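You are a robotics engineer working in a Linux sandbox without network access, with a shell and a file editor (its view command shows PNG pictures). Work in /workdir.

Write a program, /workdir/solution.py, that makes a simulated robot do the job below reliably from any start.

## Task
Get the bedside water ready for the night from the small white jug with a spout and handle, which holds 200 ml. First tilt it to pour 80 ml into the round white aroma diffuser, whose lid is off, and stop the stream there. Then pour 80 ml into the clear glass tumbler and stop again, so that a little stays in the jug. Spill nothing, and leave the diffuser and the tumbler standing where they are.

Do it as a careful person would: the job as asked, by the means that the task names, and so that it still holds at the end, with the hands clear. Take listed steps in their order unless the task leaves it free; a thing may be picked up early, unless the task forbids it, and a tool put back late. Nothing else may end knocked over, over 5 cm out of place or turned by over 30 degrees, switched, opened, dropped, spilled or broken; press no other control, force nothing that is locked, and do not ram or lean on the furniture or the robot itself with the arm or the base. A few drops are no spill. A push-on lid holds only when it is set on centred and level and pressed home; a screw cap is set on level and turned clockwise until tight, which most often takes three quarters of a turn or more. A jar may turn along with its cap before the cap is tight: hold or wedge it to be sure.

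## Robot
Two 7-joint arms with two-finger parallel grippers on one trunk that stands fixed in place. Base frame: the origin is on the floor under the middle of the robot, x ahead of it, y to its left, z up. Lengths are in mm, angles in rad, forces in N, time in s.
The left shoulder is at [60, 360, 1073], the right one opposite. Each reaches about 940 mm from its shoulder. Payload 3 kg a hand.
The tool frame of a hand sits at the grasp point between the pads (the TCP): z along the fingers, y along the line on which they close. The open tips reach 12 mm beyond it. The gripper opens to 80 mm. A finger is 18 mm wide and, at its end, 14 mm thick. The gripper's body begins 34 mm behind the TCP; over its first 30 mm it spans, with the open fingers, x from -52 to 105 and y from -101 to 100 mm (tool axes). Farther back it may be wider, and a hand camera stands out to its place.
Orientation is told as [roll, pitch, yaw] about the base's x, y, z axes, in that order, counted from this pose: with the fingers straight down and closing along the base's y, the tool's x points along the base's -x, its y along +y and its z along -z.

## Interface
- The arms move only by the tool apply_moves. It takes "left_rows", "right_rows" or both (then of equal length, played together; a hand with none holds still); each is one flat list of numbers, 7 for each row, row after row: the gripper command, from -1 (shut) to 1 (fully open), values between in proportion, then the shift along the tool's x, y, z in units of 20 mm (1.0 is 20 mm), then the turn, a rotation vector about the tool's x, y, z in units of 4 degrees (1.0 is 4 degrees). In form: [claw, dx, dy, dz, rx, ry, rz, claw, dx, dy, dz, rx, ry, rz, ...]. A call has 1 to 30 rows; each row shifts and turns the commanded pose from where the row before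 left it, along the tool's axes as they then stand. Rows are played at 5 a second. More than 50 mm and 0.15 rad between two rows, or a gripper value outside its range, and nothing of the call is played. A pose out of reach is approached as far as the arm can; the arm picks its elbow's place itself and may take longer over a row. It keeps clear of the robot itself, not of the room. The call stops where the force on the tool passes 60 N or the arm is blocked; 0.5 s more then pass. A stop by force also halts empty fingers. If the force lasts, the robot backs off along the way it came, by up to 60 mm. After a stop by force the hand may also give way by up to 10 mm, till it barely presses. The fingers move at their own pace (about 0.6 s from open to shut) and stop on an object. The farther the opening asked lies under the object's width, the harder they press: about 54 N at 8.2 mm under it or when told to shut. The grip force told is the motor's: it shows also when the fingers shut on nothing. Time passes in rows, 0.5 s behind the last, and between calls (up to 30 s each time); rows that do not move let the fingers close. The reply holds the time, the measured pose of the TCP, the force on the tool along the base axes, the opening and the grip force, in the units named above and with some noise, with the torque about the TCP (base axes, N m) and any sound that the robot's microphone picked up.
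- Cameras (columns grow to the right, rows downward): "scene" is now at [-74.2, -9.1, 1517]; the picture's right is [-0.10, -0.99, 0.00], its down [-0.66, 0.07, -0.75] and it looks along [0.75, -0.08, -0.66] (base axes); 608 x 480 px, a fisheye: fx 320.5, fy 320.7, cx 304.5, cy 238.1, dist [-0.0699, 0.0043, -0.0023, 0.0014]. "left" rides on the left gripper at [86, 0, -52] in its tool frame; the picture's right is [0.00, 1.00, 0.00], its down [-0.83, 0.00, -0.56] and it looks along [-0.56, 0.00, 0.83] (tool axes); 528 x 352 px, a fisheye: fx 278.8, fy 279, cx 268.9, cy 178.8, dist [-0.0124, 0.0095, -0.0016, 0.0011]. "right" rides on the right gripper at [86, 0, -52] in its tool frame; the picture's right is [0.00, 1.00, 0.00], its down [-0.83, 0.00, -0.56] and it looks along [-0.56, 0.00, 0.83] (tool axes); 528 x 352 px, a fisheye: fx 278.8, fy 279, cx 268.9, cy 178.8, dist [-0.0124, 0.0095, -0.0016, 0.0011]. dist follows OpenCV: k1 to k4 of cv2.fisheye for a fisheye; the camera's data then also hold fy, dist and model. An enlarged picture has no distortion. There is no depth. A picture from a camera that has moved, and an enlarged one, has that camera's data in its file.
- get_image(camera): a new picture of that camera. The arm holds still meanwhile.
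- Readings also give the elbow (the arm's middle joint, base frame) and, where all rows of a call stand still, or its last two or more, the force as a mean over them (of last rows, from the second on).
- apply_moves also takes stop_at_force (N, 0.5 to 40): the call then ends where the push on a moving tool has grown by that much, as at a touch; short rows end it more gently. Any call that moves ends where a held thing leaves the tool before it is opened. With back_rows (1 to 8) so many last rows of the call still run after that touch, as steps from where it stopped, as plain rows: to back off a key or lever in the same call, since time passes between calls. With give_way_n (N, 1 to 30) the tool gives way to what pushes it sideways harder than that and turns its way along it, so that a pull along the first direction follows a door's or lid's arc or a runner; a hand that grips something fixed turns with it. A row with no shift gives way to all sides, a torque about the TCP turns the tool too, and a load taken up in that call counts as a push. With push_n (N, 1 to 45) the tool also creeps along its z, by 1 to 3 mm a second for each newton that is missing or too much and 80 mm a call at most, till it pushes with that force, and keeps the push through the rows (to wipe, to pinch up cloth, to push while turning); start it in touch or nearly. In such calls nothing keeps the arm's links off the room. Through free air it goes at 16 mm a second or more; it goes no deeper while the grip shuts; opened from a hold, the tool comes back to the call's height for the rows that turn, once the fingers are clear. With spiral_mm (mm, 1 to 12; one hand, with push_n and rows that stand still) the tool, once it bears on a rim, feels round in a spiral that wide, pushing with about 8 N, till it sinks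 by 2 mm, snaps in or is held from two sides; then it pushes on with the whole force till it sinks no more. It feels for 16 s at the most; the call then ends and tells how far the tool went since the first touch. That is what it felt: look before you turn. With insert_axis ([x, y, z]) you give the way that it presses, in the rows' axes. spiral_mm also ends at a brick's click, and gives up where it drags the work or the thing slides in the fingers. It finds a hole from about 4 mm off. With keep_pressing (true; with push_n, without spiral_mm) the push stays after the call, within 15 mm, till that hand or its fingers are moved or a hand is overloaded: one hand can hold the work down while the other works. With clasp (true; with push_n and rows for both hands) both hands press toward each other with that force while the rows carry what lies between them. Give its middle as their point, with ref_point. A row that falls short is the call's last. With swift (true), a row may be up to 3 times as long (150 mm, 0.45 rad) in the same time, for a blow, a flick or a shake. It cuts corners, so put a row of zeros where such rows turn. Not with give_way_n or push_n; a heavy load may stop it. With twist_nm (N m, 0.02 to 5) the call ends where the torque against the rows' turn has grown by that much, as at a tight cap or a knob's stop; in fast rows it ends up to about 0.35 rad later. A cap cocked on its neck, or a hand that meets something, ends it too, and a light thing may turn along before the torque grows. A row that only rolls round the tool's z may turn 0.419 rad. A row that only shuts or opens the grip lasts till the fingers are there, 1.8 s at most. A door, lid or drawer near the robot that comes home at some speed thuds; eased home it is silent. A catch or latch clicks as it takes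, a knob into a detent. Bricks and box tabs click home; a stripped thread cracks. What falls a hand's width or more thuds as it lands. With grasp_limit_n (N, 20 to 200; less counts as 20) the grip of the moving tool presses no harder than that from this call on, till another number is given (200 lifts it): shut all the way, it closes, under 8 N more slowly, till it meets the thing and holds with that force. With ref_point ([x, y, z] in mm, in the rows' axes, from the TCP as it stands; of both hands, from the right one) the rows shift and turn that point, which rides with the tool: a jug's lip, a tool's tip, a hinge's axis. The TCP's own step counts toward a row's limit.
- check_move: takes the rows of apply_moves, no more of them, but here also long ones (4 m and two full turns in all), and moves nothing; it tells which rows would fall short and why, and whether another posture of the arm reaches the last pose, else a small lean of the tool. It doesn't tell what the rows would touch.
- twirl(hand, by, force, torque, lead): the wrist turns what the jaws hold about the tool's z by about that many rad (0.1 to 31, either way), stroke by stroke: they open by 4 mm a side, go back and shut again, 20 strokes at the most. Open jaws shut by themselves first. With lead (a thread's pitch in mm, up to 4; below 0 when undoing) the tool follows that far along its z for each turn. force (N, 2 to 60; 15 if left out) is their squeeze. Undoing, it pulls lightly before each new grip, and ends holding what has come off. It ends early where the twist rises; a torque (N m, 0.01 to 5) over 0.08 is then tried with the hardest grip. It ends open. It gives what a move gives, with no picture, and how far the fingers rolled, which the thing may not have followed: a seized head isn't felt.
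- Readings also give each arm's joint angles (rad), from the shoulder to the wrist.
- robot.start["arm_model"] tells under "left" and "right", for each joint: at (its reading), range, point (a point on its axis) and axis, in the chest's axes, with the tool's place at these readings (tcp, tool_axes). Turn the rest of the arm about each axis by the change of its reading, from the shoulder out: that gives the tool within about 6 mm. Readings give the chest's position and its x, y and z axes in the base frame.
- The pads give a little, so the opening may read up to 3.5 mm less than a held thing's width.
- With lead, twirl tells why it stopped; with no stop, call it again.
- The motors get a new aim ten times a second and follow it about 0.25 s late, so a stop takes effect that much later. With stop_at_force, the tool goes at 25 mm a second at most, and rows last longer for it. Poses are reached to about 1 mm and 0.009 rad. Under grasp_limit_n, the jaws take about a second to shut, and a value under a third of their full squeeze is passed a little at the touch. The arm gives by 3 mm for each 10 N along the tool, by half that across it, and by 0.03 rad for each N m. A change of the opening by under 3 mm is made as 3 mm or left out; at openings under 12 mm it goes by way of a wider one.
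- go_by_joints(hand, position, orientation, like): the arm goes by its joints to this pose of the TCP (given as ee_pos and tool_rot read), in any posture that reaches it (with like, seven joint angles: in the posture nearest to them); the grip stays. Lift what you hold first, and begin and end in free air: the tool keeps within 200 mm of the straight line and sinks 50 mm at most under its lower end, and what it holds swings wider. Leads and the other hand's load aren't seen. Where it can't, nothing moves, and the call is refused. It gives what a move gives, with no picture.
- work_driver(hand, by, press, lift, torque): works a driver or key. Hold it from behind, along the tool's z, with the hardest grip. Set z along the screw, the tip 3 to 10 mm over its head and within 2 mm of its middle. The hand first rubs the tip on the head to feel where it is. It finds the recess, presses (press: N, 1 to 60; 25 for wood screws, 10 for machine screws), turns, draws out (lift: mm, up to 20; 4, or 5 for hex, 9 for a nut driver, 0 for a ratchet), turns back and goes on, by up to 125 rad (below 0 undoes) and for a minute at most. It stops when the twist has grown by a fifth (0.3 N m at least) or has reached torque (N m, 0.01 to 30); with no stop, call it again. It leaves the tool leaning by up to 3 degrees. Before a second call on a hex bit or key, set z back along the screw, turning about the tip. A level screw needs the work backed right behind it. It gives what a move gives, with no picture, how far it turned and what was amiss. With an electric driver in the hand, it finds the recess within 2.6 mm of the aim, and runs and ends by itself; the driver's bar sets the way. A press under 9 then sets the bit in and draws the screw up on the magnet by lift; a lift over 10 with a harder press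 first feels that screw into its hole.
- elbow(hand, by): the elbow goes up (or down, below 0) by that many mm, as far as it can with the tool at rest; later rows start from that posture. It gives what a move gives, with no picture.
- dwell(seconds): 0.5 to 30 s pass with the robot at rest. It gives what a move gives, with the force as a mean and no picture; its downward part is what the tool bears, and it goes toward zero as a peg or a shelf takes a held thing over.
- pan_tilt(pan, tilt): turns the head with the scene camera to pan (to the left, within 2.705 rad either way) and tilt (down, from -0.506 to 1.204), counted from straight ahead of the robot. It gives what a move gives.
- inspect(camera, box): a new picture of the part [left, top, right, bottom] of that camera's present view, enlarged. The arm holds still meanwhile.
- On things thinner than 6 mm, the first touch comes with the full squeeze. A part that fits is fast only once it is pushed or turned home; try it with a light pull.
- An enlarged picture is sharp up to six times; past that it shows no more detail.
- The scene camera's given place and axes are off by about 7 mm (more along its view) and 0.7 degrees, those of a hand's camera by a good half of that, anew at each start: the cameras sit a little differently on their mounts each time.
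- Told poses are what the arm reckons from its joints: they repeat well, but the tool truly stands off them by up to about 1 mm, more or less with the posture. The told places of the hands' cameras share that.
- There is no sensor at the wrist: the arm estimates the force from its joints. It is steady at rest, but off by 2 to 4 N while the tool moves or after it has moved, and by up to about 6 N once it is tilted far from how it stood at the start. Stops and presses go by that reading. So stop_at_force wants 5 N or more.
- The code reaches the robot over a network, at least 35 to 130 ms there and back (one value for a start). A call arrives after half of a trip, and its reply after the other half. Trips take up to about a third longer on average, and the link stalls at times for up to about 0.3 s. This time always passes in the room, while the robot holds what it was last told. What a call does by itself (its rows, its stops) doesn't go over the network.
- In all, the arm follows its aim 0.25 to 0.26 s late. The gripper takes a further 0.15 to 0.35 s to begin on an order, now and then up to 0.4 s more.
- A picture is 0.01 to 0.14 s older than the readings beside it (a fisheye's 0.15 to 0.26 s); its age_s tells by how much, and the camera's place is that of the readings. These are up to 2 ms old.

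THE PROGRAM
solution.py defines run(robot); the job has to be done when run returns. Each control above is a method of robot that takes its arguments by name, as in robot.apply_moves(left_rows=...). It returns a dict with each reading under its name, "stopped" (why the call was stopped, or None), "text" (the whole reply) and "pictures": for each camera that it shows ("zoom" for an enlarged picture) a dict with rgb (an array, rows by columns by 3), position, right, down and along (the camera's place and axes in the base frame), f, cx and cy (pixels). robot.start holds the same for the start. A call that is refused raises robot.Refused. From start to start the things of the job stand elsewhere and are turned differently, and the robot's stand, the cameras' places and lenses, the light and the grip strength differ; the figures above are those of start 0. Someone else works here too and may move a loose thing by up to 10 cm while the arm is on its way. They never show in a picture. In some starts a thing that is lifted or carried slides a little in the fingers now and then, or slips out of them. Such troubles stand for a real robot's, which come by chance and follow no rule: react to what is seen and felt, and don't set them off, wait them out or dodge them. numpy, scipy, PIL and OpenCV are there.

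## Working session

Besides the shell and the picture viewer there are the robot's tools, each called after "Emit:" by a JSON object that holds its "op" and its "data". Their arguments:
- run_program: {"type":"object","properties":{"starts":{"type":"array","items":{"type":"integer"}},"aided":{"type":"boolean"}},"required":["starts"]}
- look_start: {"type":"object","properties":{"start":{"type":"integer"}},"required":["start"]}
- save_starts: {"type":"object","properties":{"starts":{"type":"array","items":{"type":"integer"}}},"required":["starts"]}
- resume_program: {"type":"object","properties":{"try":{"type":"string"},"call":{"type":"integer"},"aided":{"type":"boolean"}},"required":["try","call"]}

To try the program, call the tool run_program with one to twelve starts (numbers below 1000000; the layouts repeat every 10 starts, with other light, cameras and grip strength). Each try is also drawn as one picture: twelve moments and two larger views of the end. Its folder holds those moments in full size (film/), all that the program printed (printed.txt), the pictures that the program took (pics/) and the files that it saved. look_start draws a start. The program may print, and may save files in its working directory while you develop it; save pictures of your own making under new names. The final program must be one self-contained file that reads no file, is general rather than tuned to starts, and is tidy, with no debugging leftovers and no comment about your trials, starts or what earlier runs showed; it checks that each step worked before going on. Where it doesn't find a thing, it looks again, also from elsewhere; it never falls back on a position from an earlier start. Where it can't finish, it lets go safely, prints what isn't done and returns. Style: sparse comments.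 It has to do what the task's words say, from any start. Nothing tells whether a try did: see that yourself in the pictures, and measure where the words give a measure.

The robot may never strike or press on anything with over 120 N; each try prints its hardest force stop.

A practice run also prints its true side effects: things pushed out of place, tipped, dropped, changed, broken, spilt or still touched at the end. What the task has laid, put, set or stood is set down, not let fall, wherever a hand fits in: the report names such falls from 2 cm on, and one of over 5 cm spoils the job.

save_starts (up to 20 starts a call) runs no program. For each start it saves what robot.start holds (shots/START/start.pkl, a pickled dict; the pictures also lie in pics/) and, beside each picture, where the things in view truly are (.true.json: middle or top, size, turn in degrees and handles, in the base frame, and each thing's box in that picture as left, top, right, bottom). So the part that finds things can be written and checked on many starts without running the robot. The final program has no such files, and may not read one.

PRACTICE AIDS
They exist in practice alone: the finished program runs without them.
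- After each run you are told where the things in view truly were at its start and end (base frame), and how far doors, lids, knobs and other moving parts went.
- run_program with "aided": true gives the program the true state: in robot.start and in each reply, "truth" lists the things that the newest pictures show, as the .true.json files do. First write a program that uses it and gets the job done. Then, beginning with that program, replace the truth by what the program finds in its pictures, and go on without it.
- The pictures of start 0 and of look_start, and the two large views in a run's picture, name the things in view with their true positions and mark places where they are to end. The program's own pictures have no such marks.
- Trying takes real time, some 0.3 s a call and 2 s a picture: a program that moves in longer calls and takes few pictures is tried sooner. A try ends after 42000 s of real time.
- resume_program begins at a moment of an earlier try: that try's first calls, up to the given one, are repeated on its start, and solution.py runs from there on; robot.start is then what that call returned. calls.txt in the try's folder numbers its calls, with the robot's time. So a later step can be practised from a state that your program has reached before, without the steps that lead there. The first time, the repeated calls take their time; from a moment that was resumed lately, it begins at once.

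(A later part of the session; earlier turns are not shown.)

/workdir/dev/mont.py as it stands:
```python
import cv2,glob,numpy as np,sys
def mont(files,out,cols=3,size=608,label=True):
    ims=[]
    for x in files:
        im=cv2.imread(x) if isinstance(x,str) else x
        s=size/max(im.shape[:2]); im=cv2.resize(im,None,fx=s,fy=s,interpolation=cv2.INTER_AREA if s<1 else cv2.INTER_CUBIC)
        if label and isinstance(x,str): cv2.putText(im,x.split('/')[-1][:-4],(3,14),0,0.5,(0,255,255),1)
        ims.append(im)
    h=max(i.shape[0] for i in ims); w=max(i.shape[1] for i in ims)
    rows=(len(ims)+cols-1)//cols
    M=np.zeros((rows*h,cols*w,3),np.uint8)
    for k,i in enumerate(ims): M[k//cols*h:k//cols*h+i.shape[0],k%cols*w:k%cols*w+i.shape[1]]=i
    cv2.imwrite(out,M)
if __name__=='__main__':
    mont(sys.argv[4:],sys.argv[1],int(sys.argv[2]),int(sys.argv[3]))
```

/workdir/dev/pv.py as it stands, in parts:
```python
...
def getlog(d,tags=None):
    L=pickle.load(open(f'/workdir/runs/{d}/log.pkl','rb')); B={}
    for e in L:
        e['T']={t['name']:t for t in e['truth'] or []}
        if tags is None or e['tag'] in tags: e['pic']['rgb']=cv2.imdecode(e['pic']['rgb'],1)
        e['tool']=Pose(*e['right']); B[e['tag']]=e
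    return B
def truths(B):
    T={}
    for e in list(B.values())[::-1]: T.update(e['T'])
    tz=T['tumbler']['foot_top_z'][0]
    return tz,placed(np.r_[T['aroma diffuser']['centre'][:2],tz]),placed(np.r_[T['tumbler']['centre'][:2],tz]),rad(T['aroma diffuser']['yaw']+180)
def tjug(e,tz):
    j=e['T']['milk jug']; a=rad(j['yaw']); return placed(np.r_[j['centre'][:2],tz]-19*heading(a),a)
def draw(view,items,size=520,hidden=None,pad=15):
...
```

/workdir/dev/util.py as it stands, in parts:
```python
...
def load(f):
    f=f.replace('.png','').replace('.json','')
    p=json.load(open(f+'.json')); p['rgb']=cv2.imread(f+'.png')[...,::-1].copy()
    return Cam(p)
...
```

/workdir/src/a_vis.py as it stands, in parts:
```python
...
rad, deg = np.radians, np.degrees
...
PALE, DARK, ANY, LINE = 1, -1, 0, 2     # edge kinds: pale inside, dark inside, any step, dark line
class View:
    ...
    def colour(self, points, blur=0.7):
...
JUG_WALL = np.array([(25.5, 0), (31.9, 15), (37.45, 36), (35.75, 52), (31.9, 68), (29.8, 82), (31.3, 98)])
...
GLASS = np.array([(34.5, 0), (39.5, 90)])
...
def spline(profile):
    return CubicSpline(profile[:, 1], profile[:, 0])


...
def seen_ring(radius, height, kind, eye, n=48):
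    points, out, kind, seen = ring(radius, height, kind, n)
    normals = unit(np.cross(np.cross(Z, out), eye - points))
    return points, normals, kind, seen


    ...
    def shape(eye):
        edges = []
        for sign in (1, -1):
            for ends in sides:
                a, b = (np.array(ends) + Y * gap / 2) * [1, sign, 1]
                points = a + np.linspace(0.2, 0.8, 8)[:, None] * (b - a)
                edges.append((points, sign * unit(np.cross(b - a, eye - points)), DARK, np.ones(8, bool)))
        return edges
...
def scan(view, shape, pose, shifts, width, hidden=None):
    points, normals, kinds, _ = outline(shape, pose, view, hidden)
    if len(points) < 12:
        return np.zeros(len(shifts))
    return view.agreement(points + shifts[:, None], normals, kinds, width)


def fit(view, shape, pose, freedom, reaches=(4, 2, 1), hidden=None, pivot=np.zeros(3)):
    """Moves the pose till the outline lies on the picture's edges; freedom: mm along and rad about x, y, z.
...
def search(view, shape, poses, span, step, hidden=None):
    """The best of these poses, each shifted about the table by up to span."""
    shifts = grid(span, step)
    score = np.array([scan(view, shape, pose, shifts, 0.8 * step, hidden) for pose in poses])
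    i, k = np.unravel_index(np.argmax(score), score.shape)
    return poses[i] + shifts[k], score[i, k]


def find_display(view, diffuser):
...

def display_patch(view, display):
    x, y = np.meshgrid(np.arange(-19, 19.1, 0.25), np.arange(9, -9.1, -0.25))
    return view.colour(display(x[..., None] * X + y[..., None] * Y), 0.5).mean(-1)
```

View /workdir/pics/m1.png

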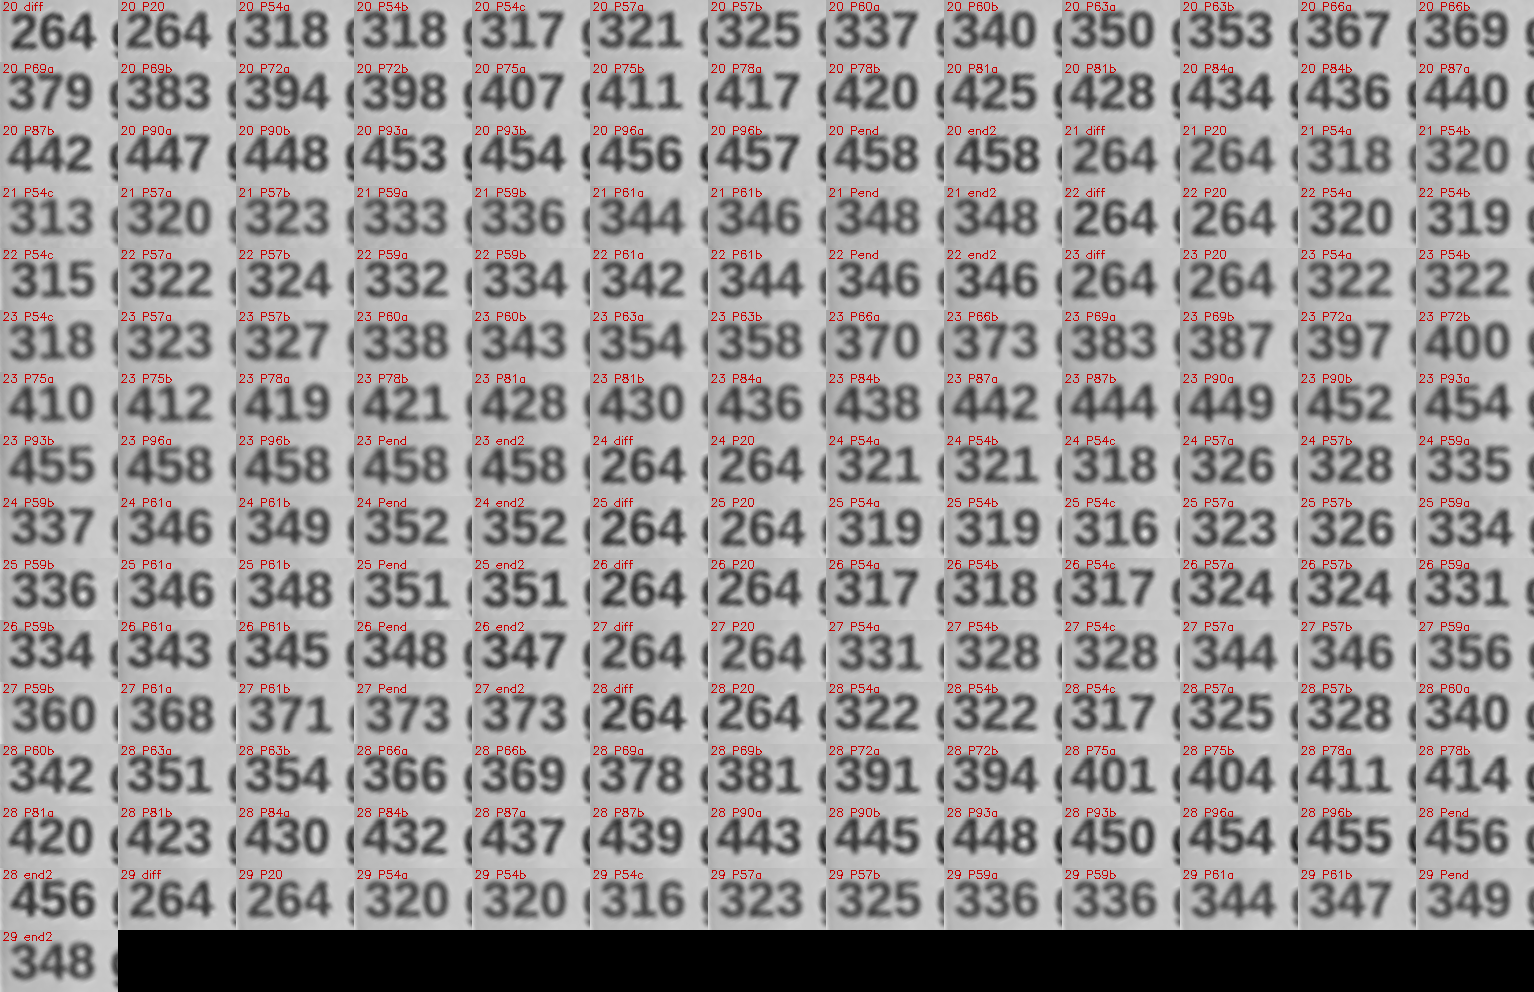

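```bash
cd /workdir/dev && cat > p7.py <<'EOF'
from pv import *
PT=pickle.load(open('patches.pkl','rb'))
lab=[int(x) for x in '''264,264,318,318,317,321,325,337,340,350,353,367,369,379,383,394,398,407,411,417,420,425,428,434,436,440,442,447,448,453,454,456,457,458,458,264,264,318,320,313,320,323,333,336,344,346,348,348,264,264,320,319,315,322,324,332,334,342,344,346,346,264,264,322,322,318,323,327,338,343,354,358,370,373,383,387,397,400,410,412,419,421,428,430,436,438,442,444,449,452,454,455,458,458,458,458,264,264,321,321,318,326,328,335,337,346,349,352,352,264,264,319,319,316,323,326,334,336,346,348,351,351,264,264,317,318,317,324,324,331,334,343,345,348,347,264,264,331,328,328,344,346,356,360,368,371,373,373,264,264,322,322,317,325,328,340,342,351,354,366,369,378,381,391,394,401,404,411,414,420,423,430,432,437,439,443,445,448,450,454,455,456,456,264,264,320,320,316,323,325,336,336,344,347,349,348'''.split(',')]
assert len(lab)==len(PT); pickle.dump(dict(zip(PT,lab)),open('labels.pkl','wb'))
for pitch in(28,28.5,29,28.5):
    P=[cv2.resize(p,None,fx=27/pitch,fy=27/pitch,interpolation=cv2.INTER_CUBIC) for p in PT.values()]
    P=[1-p/np.percentile(p[5:55,5:95],85) for p in P]
    pos=[(9,9)]*len(P)
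    for it in range(6):
        acc={d:[] for d in range(10)}
        for p,l,(y,x) in zip(P,lab,pos):
            for k,c in enumerate(str(l)): acc[int(c)].append(p[y:y+39,x+27*k:x+27*k+27]/np.percentile(p[y:y+39,x:x+81],97))
        T=[np.mean(acc[d],0) for d in range(10)]; sc=[]
        for i,(p,l) in enumerate(zip(P,lab)):
            m=cv2.matchTemplate(p,np.hstack([T[int(c)] for c in str(l)]),cv2.TM_CCOEFF_NORMED); pos[i]=np.unravel_index(m.argmax(),m.shape); sc.append(m.max())
    print(pitch,np.mean(sc),min(sc),np.mean(pos,0),np.min(pos,0),np.max(pos,0))
S=[''.join(str(int(v)) for v in np.clip(np.round(t[1::3,1::3]*9),0,9).ravel()) for t in T]
open('digits.txt','w').write('DIGITS = (\n'+''.join(f"    '{s}',\n" for s in S)+')\n'); print(open('digits.txt').read())
EOF
OMP_NUM_THREADS=1 python3 p7.py; cd ../src; python3 - <<'EOF'
s=open('a_vis.py').read()
s=s[:s.index('def display_patch')]+'# The display\'s digits 0 to 9, each as 13 rows of 9 ink levels.\n'+open('../dev/digits.txt').read()+'''GLYPHS = [cv2.resize(np.array(list(d), np.float32).reshape(13, 9), (27, 39), interpolation=cv2.INTER_CUBIC) for d in DIGITS]


def read_display(view, display):
    """The three digits on the scale, or None."""
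    x, y = np.meshgrid(np.arange(-20, 7.5, 0.264), np.arange(9.5, -6, -0.264))
    best, grams = 0.86, None
    for way in (1, -1):
        ink = -view.colour(display(way * (x[..., None] * X + y[..., None] * Y)), 0.5).mean(-1)
        match = np.array([cv2.matchTemplate(ink, glyph, cv2.TM_CCOEFF_NORMED) for glyph in GLYPHS])
        room = match.shape[2] - 54
        match = np.array([match[:, :, k:k + room].reshape(10, -1) for k in (0, 27, 54)])
        match = match[:, :, np.argmax(match.max(1).sum(0))]
        if match.max(1).min() > best:
            best, grams = match.max(1).min(), int(match.argmax(1) @ [100, 10, 1])
            read_display.m = best, np.diff(np.sort(match, 1)[:, -2:]).min()
    return grams
'''
open('a_vis.py','w').write(s)
EOF
cd ../dev; cat > p8.py <<'EOF'
from pv import *
lab=pickle.load(open('labels.pkl','rb')); TH=pickle.load(open('holds.pkl','rb')); M=[]; rows=[]
for s in range(20,30):
    B=getlog(f'014_start{s}'); tz,D,G,ty=truths(B)
    v=View(B['diff:scene:zoom']['pic']); p,_=search(v,diffuser_shape,[D],40,2); p,q=fit(v,diffuser_shape,p,[5,5,0,0,0,0]); off=D.p-p.p
    v=View(B['diff:scene:zoom']['pic'],off); d,q=find_display(v,D); tags=list(B); out=[]
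    for i,(t,e) in enumerate(B.items()):
        k=(s,t.split(':')[0])
        if 'scene:zoom' in t and k in lab:
            t0=time.time(); g=read_display(View(e['pic'],off),d); M.append((*read_display.m,time.time()-t0))
            if g!=lab[k]: print('WRONG',k,g,lab[k])
            if t[0]=='P' and t[1]!='2':
                h=next(TH[s,u] for u in tags[i:] if (s,u) in TH); th=deg((e['tool']*h).tilt)
                if t[3] in'bc' and t[:4]!='P54b' or t[1]=='e': out.append(f'{th:.1f}:{g-264}'); rows.append((s,t[:4],th,g-264))
    print(s,*out)
print(np.min(M,0),np.median(M,0)); pickle.dump(rows,open('curve.pkl','wb'))
EOF
OMP_NUM_THREADS=1 python3 p8.py; cat ../runs/014_start22/pour.txt
```

```text
28 0.9763423 0.907962 [9.01 9.14] [7 7] [10 12]
28.5 0.9826284 0.9482976 [9.01 9.33] [8 8] [10 11]
29 0.98031366 0.95074844 [8.98 9.32] [8 8] [10 11]
28.5 0.9826284 0.9482976 [9.01 9.33] [8 8] [10 11]
DIGITS = (
    '002332100036776510258778840388425972497203883497102883596102783597102883497103883388414872269767851036787520002343200',
    '001221000024665100257897200366797200232597200110497200000497200000497200000497100111597310245799642367888774134444442',
    '112332100146777520378778951477436972233115972110136962001368731013687410137863100369742111599865552588887873244444432',
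    '112332110246777521478879951476437972243226972112457841112689731102468852222115984575214984599757973268888741123454310',
    '110012210100256620001479840013689830025778830147647830267327830586237941798668974677779985233348952100026730000013420',
    '122222210267766641389766641488422210488533200499777630478668972134224894121002795454214884488657862258888630013444210',
    '001222100024676520158878851378534541487322210598666520599768861598425983597202884488313883269757862036888730012444310',
    '222222221477777762377778983123237962000037730000168510001487300002695100003883000015972000016961000016851000013420000',
    '012332100146667530378657961488314982388314872168756851158878840377546862587202884597202894488546873147777741012444210',
    '012332100146776410378778840597325972596103883597214883389757983147767983023335883244214872378667841147887520012343100',
)

20 53.4:53 56.2:61 59.2:76 62.1:89 65.2:105 67.7:119 71.1:134 74.2:147 76.6:156 80.0:164 82.8:172 85.9:178 88.7:184 92.0:190 94.5:193 24.0:194
21 53.6:49 56.2:59 58.8:72 60.6:82 24.7:84
22 52.8:51 56.1:60 57.6:70 59.7:80 23.7:82
23 54.1:54 57.1:63 60.0:79 63.1:94 66.4:109 68.9:123 72.0:136 74.6:148 77.9:157 81.1:166 83.6:174 86.7:180 90.2:188 93.0:191 96.0:194 25.1:194
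24 53.5:54 56.7:64 57.9:73 60.5:85 24.3:88
25 53.6:52 57.1:62 58.4:72 61.2:84 25.4:87
26 53.3:53 56.5:60 58.0:70 60.6:81 24.8:84
27 57.3:64 60.7:82 62.2:96 64.9:107 28.5:109
28 54.1:53 56.6:64 59.7:78 61.9:90 64.0:105 67.0:117 70.1:130 72.1:140 75.1:150 78.0:159 81.4:168 84.3:175 87.1:181 89.7:186 93.4:191 22.1:192
29 54.0:52 56.8:61 59.0:72 60.9:83 25.2:85
[0.91 0.11 0.  ] [0.97 0.18 0.  ]
P20 t 46.3 th 19.00 true 19 gap 9.8
P54a t 49.0 th 53.81 true 53 gap 9.4
P54b t 49.0 th 53.81 true 53 gap 9.4
P54c t 49.0 th 53.81 true 53 gap 9.4
P57a t 51.0 th 57.42 true 56 gap 9.4
P57b t 51.0 th 57.42 true 56 gap 9.4
P59a t 53.1 th 58.85 true 58 gap 9.4
P59b t 53.1 th 58.85 true 58 gap 9.4
P61a t 55.2 th 61.14 true 60 gap 9.4
P61b t 55.2 th 61.14 true 60 gap 9.4
Pend t 58.3 th 25.13 true 24 gap 9.4
T40 t 61.3 th 39.78 true 40 gap 9.4
T72a t 64.3 th 71.82 true 72 gap 9.4
T72b t 64.3 th 71.82 true 72 gap 9.4
T80a t 66.5 th 79.90 true 80 gap 9.4
T80b t 66.5 th 79.90 true 80 gap 9.4
Tend t 70.2 th 25.49 true 25 gap 9.4
```

```bash
cd /workdir/dev && cat > p9.py <<'EOF'
from pv import *
ims=[]
for s in (21,24,25,26,27,29):
    B=getlog(f'014_start{s}',['T72a:scene:zoom','T40:scene:zoom','P20:scene:zoom','P54c:scene:zoom'])
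    for a,b in(('T72a','T40'),('P54c','P20')):
        ims.append(B[a+':scene:zoom']['pic']['rgb'][60:520,60:520,::-1].copy())
mont(ims,'/workdir/pics/m1.png',4,420)
EOF
python3 p9.py
```

```text
(no output)
```

View /workdir/pics/m1.png

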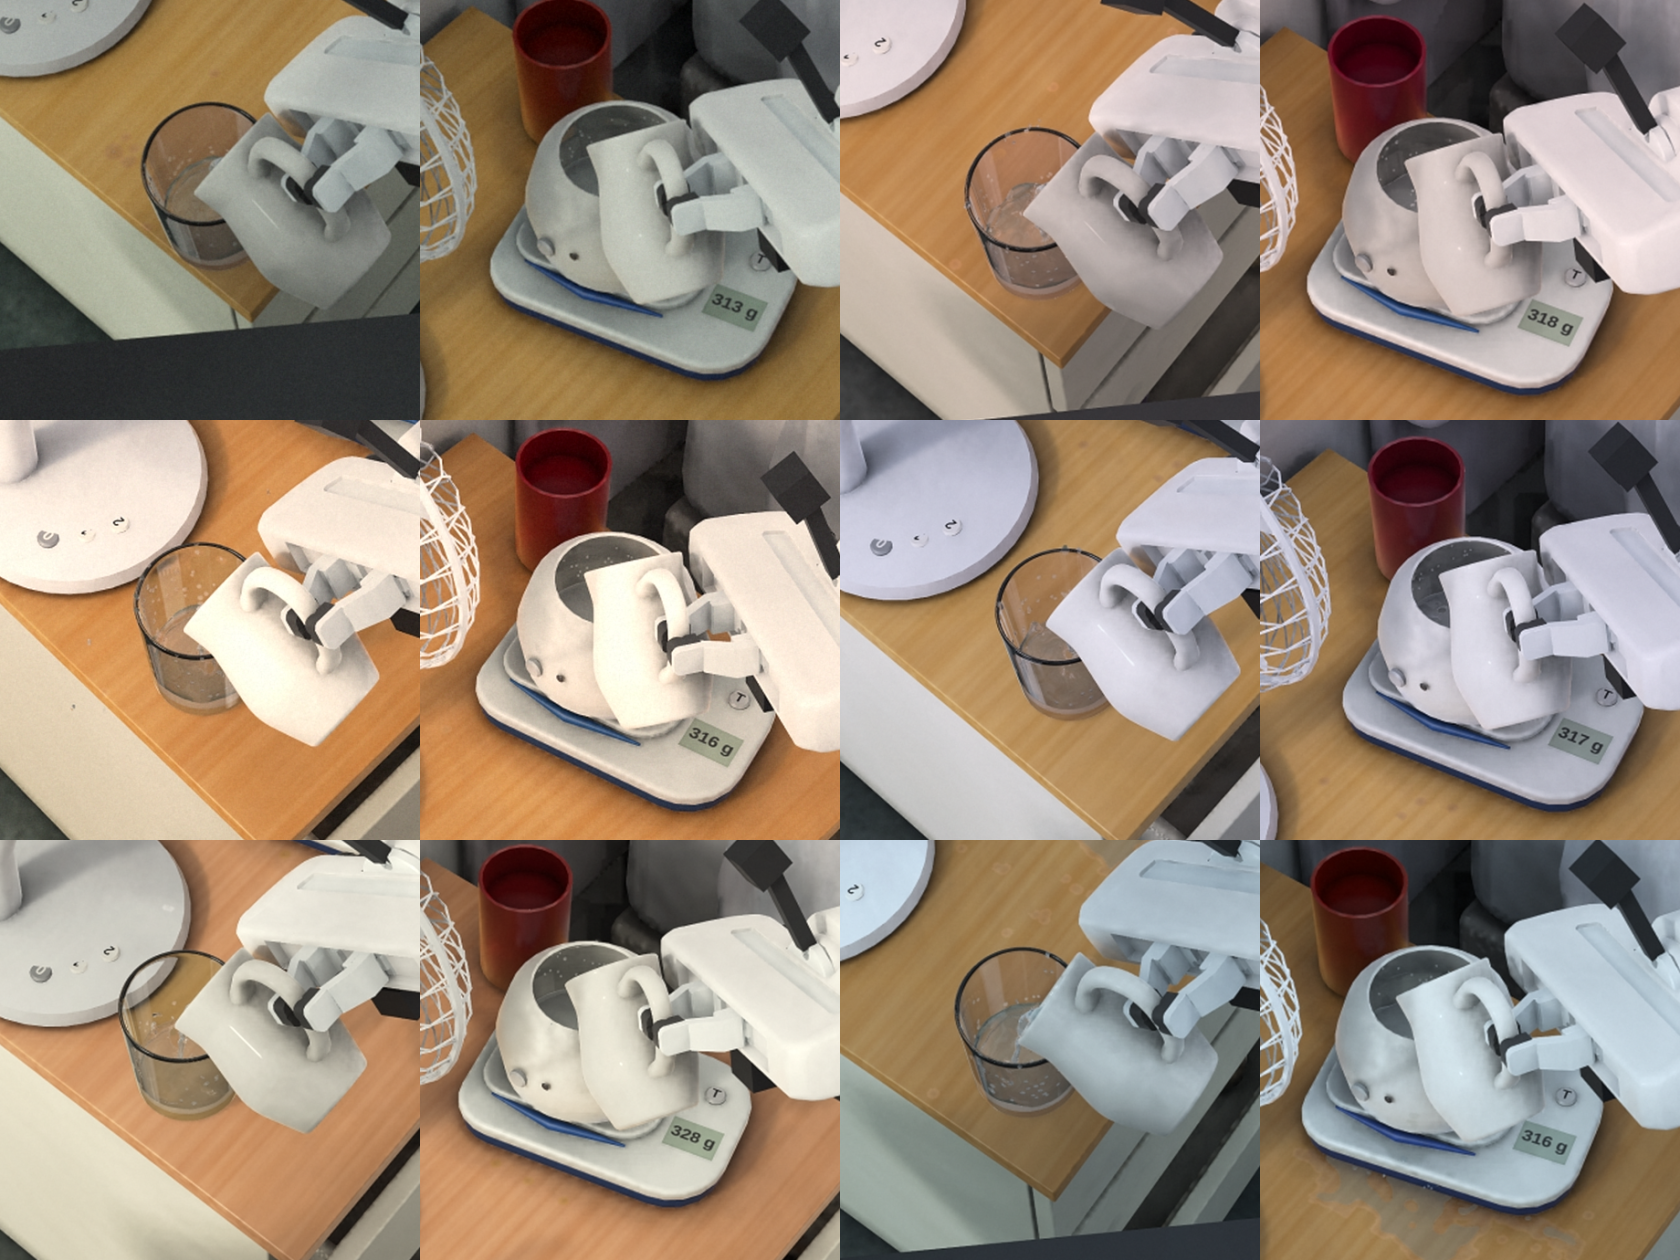

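```bash
cd /workdir/src && cat >> a_vis.py <<'EOF'


def jug_water(level):
    def shape(eye):
        points, normals, kind, seen = seen_ring(spline(JUG_WALL)(level) - 3.4, level, DARK, eye, 120)
        at_rim = points + (eye - points) * (100 - level) / (eye[2] - level)
        return [(points, normals, kind, np.hypot(at_rim[:, 0], at_rim[:, 1]) < 25)]
    return shape


def tumbler_water(level):
    return lambda eye: [seen_ring(spline(GLASS)(level) - WALL, level, DARK, eye, 120)]
WALL = 2.5

def water_level(view, surface, pose, levels, hidden=None):
    score = np.array([scan(view, surface(level), pose, np.zeros((1, 3)), 0.6, hidden)[0] for level in levels])
    return levels[np.argmax(score)], score.max(), score
EOF
cd ../dev && cat > p10.py <<'EOF'
from pv import *
offs=pickle.load(open('offs.pkl','rb')); TH=pickle.load(open('holds.pkl','rb')); lab=pickle.load(open('labels.pkl','rb')); ims=[]
for s in range(20,30):
    B=getlog(f'014_start{s}'); tz,D,G,ty=truths(B); off=offs[s]; out=[]
    for t in('A:right','A:right:zoom','D:right','E:right','E2:right','front:scene:zoom'):
        e=B[t]; v=View(e['pic'],e['tool'].R@off*('right' in t)); p=tjug(e,tz)
        if 'scene' in t: p,_=search(v,jug_shape,[p],30,1.5)
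        p,q=fit(v,jug_shape,p,[5,5,3,0,0,.1]); h,q,sc=water_level(v,jug_water,p,np.arange(45,92,.2)); out.append(f'{h:.1f}({q:.2f})')
    if 'T80:right' in B:
        th=deg((B['T80:right']['tool']*TH[s,'T80:right']).tilt); out.append(f"| th {th:.1f} ml {np.interp(th,[74.3,77.3,80.7,83.3],[147,157,165,173])+1.5-lab[s,'end2']+264:.0f}")
        for t in('S75:right','S0:right','S2:right','end:scene:zoom'):
            e=B[t]; v=View(e['pic'],e['tool'].R@off*('right' in t)); p=G
            if 'scene' in t: p,_=search(v,tumbler_shape,[p],30,1.5)
            p,q=fit(v,tumbler_shape,p,[3,3,1,0,0,0]); h,q,sc=water_level(v,tumbler_water,p,np.arange(8,75,.2)); out.append(f'{h:.1f}({q:.2f}/{sc[np.abs(np.arange(8,75,.2)-h)>4].max():.2f})')
            if s in(22,27): ims.append(draw(v,[(tumbler_shape,p),(tumbler_water(h),p)],400))
    print(s,*out)
mont(ims,'/workdir/pics/m1.png',4,400)
EOF
OMP_NUM_THREADS=1 python3 p10.py
```

```text
20 78.6(0.44) 75.0(0.49) 76.4(0.26) 74.8(0.48) 76.8(0.49) 74.6(0.59)
21 78.2(0.47) 76.0(0.50) 76.2(0.29) 76.2(0.50) 77.2(0.53) 75.8(0.55) | th 80.6 ml 82 29.8(0.26/0.17) 35.2(0.28/0.15) 56.4(0.20/0.15) 28.4(0.33/0.20)
22 77.2(0.43) 75.2(0.47) 76.8(0.27) 75.2(0.38) 75.6(0.51) 75.2(0.56) | th 79.4 ml 81 31.6(0.33/0.19) 34.8(0.31/0.13) 34.0(0.26/0.16) 37.4(0.29/0.24)
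23 76.6(0.46) 75.4(0.51) 77.0(0.27) 56.0(0.38) 76.6(0.49) 75.2(0.53)
24 78.2(0.48) 75.8(0.44) 76.4(0.29) 76.2(0.44) 77.0(0.49) 74.8(0.56) | th 79.4 ml 75 31.4(0.29/0.20) 32.6(0.29/0.17) 58.0(0.19/0.17) 28.4(0.31/0.22)
25 79.0(0.49) 75.6(0.47) 76.2(0.35) 76.0(0.47) 77.4(0.52) 75.6(0.60) | th 79.9 ml 78 33.0(0.25/0.16) 34.2(0.32/0.12) 33.8(0.27/0.11) 28.0(0.29/0.24)
26 79.0(0.45) 75.2(0.53) 89.0(0.26) 74.6(0.42) 76.8(0.53) 75.0(0.59) | th 80.0 ml 82 33.6(0.27/0.21) 33.4(0.29/0.15) 34.8(0.20/0.14) 30.0(0.24/0.23)
27 76.6(0.49) 75.6(0.52) 76.8(0.30) 75.4(0.47) 76.6(0.48) 74.8(0.57) | th 79.2 ml 54 26.4(0.44/0.18) 27.0(0.46/0.16) 27.0(0.22/0.16) 24.2(0.32/0.24)
28 79.0(0.44) 75.0(0.50) 76.2(0.28) 74.2(0.48) 76.8(0.51) 75.2(0.57)
29 77.8(0.44) 75.2(0.54) 89.0(0.30) 75.4(0.42) 77.6(0.47) 74.8(0.56) | th 80.0 ml 81 30.6(0.20/0.16) 33.2(0.26/0.13) 34.2(0.23/0.16) 31.8(0.33/0.21)
```

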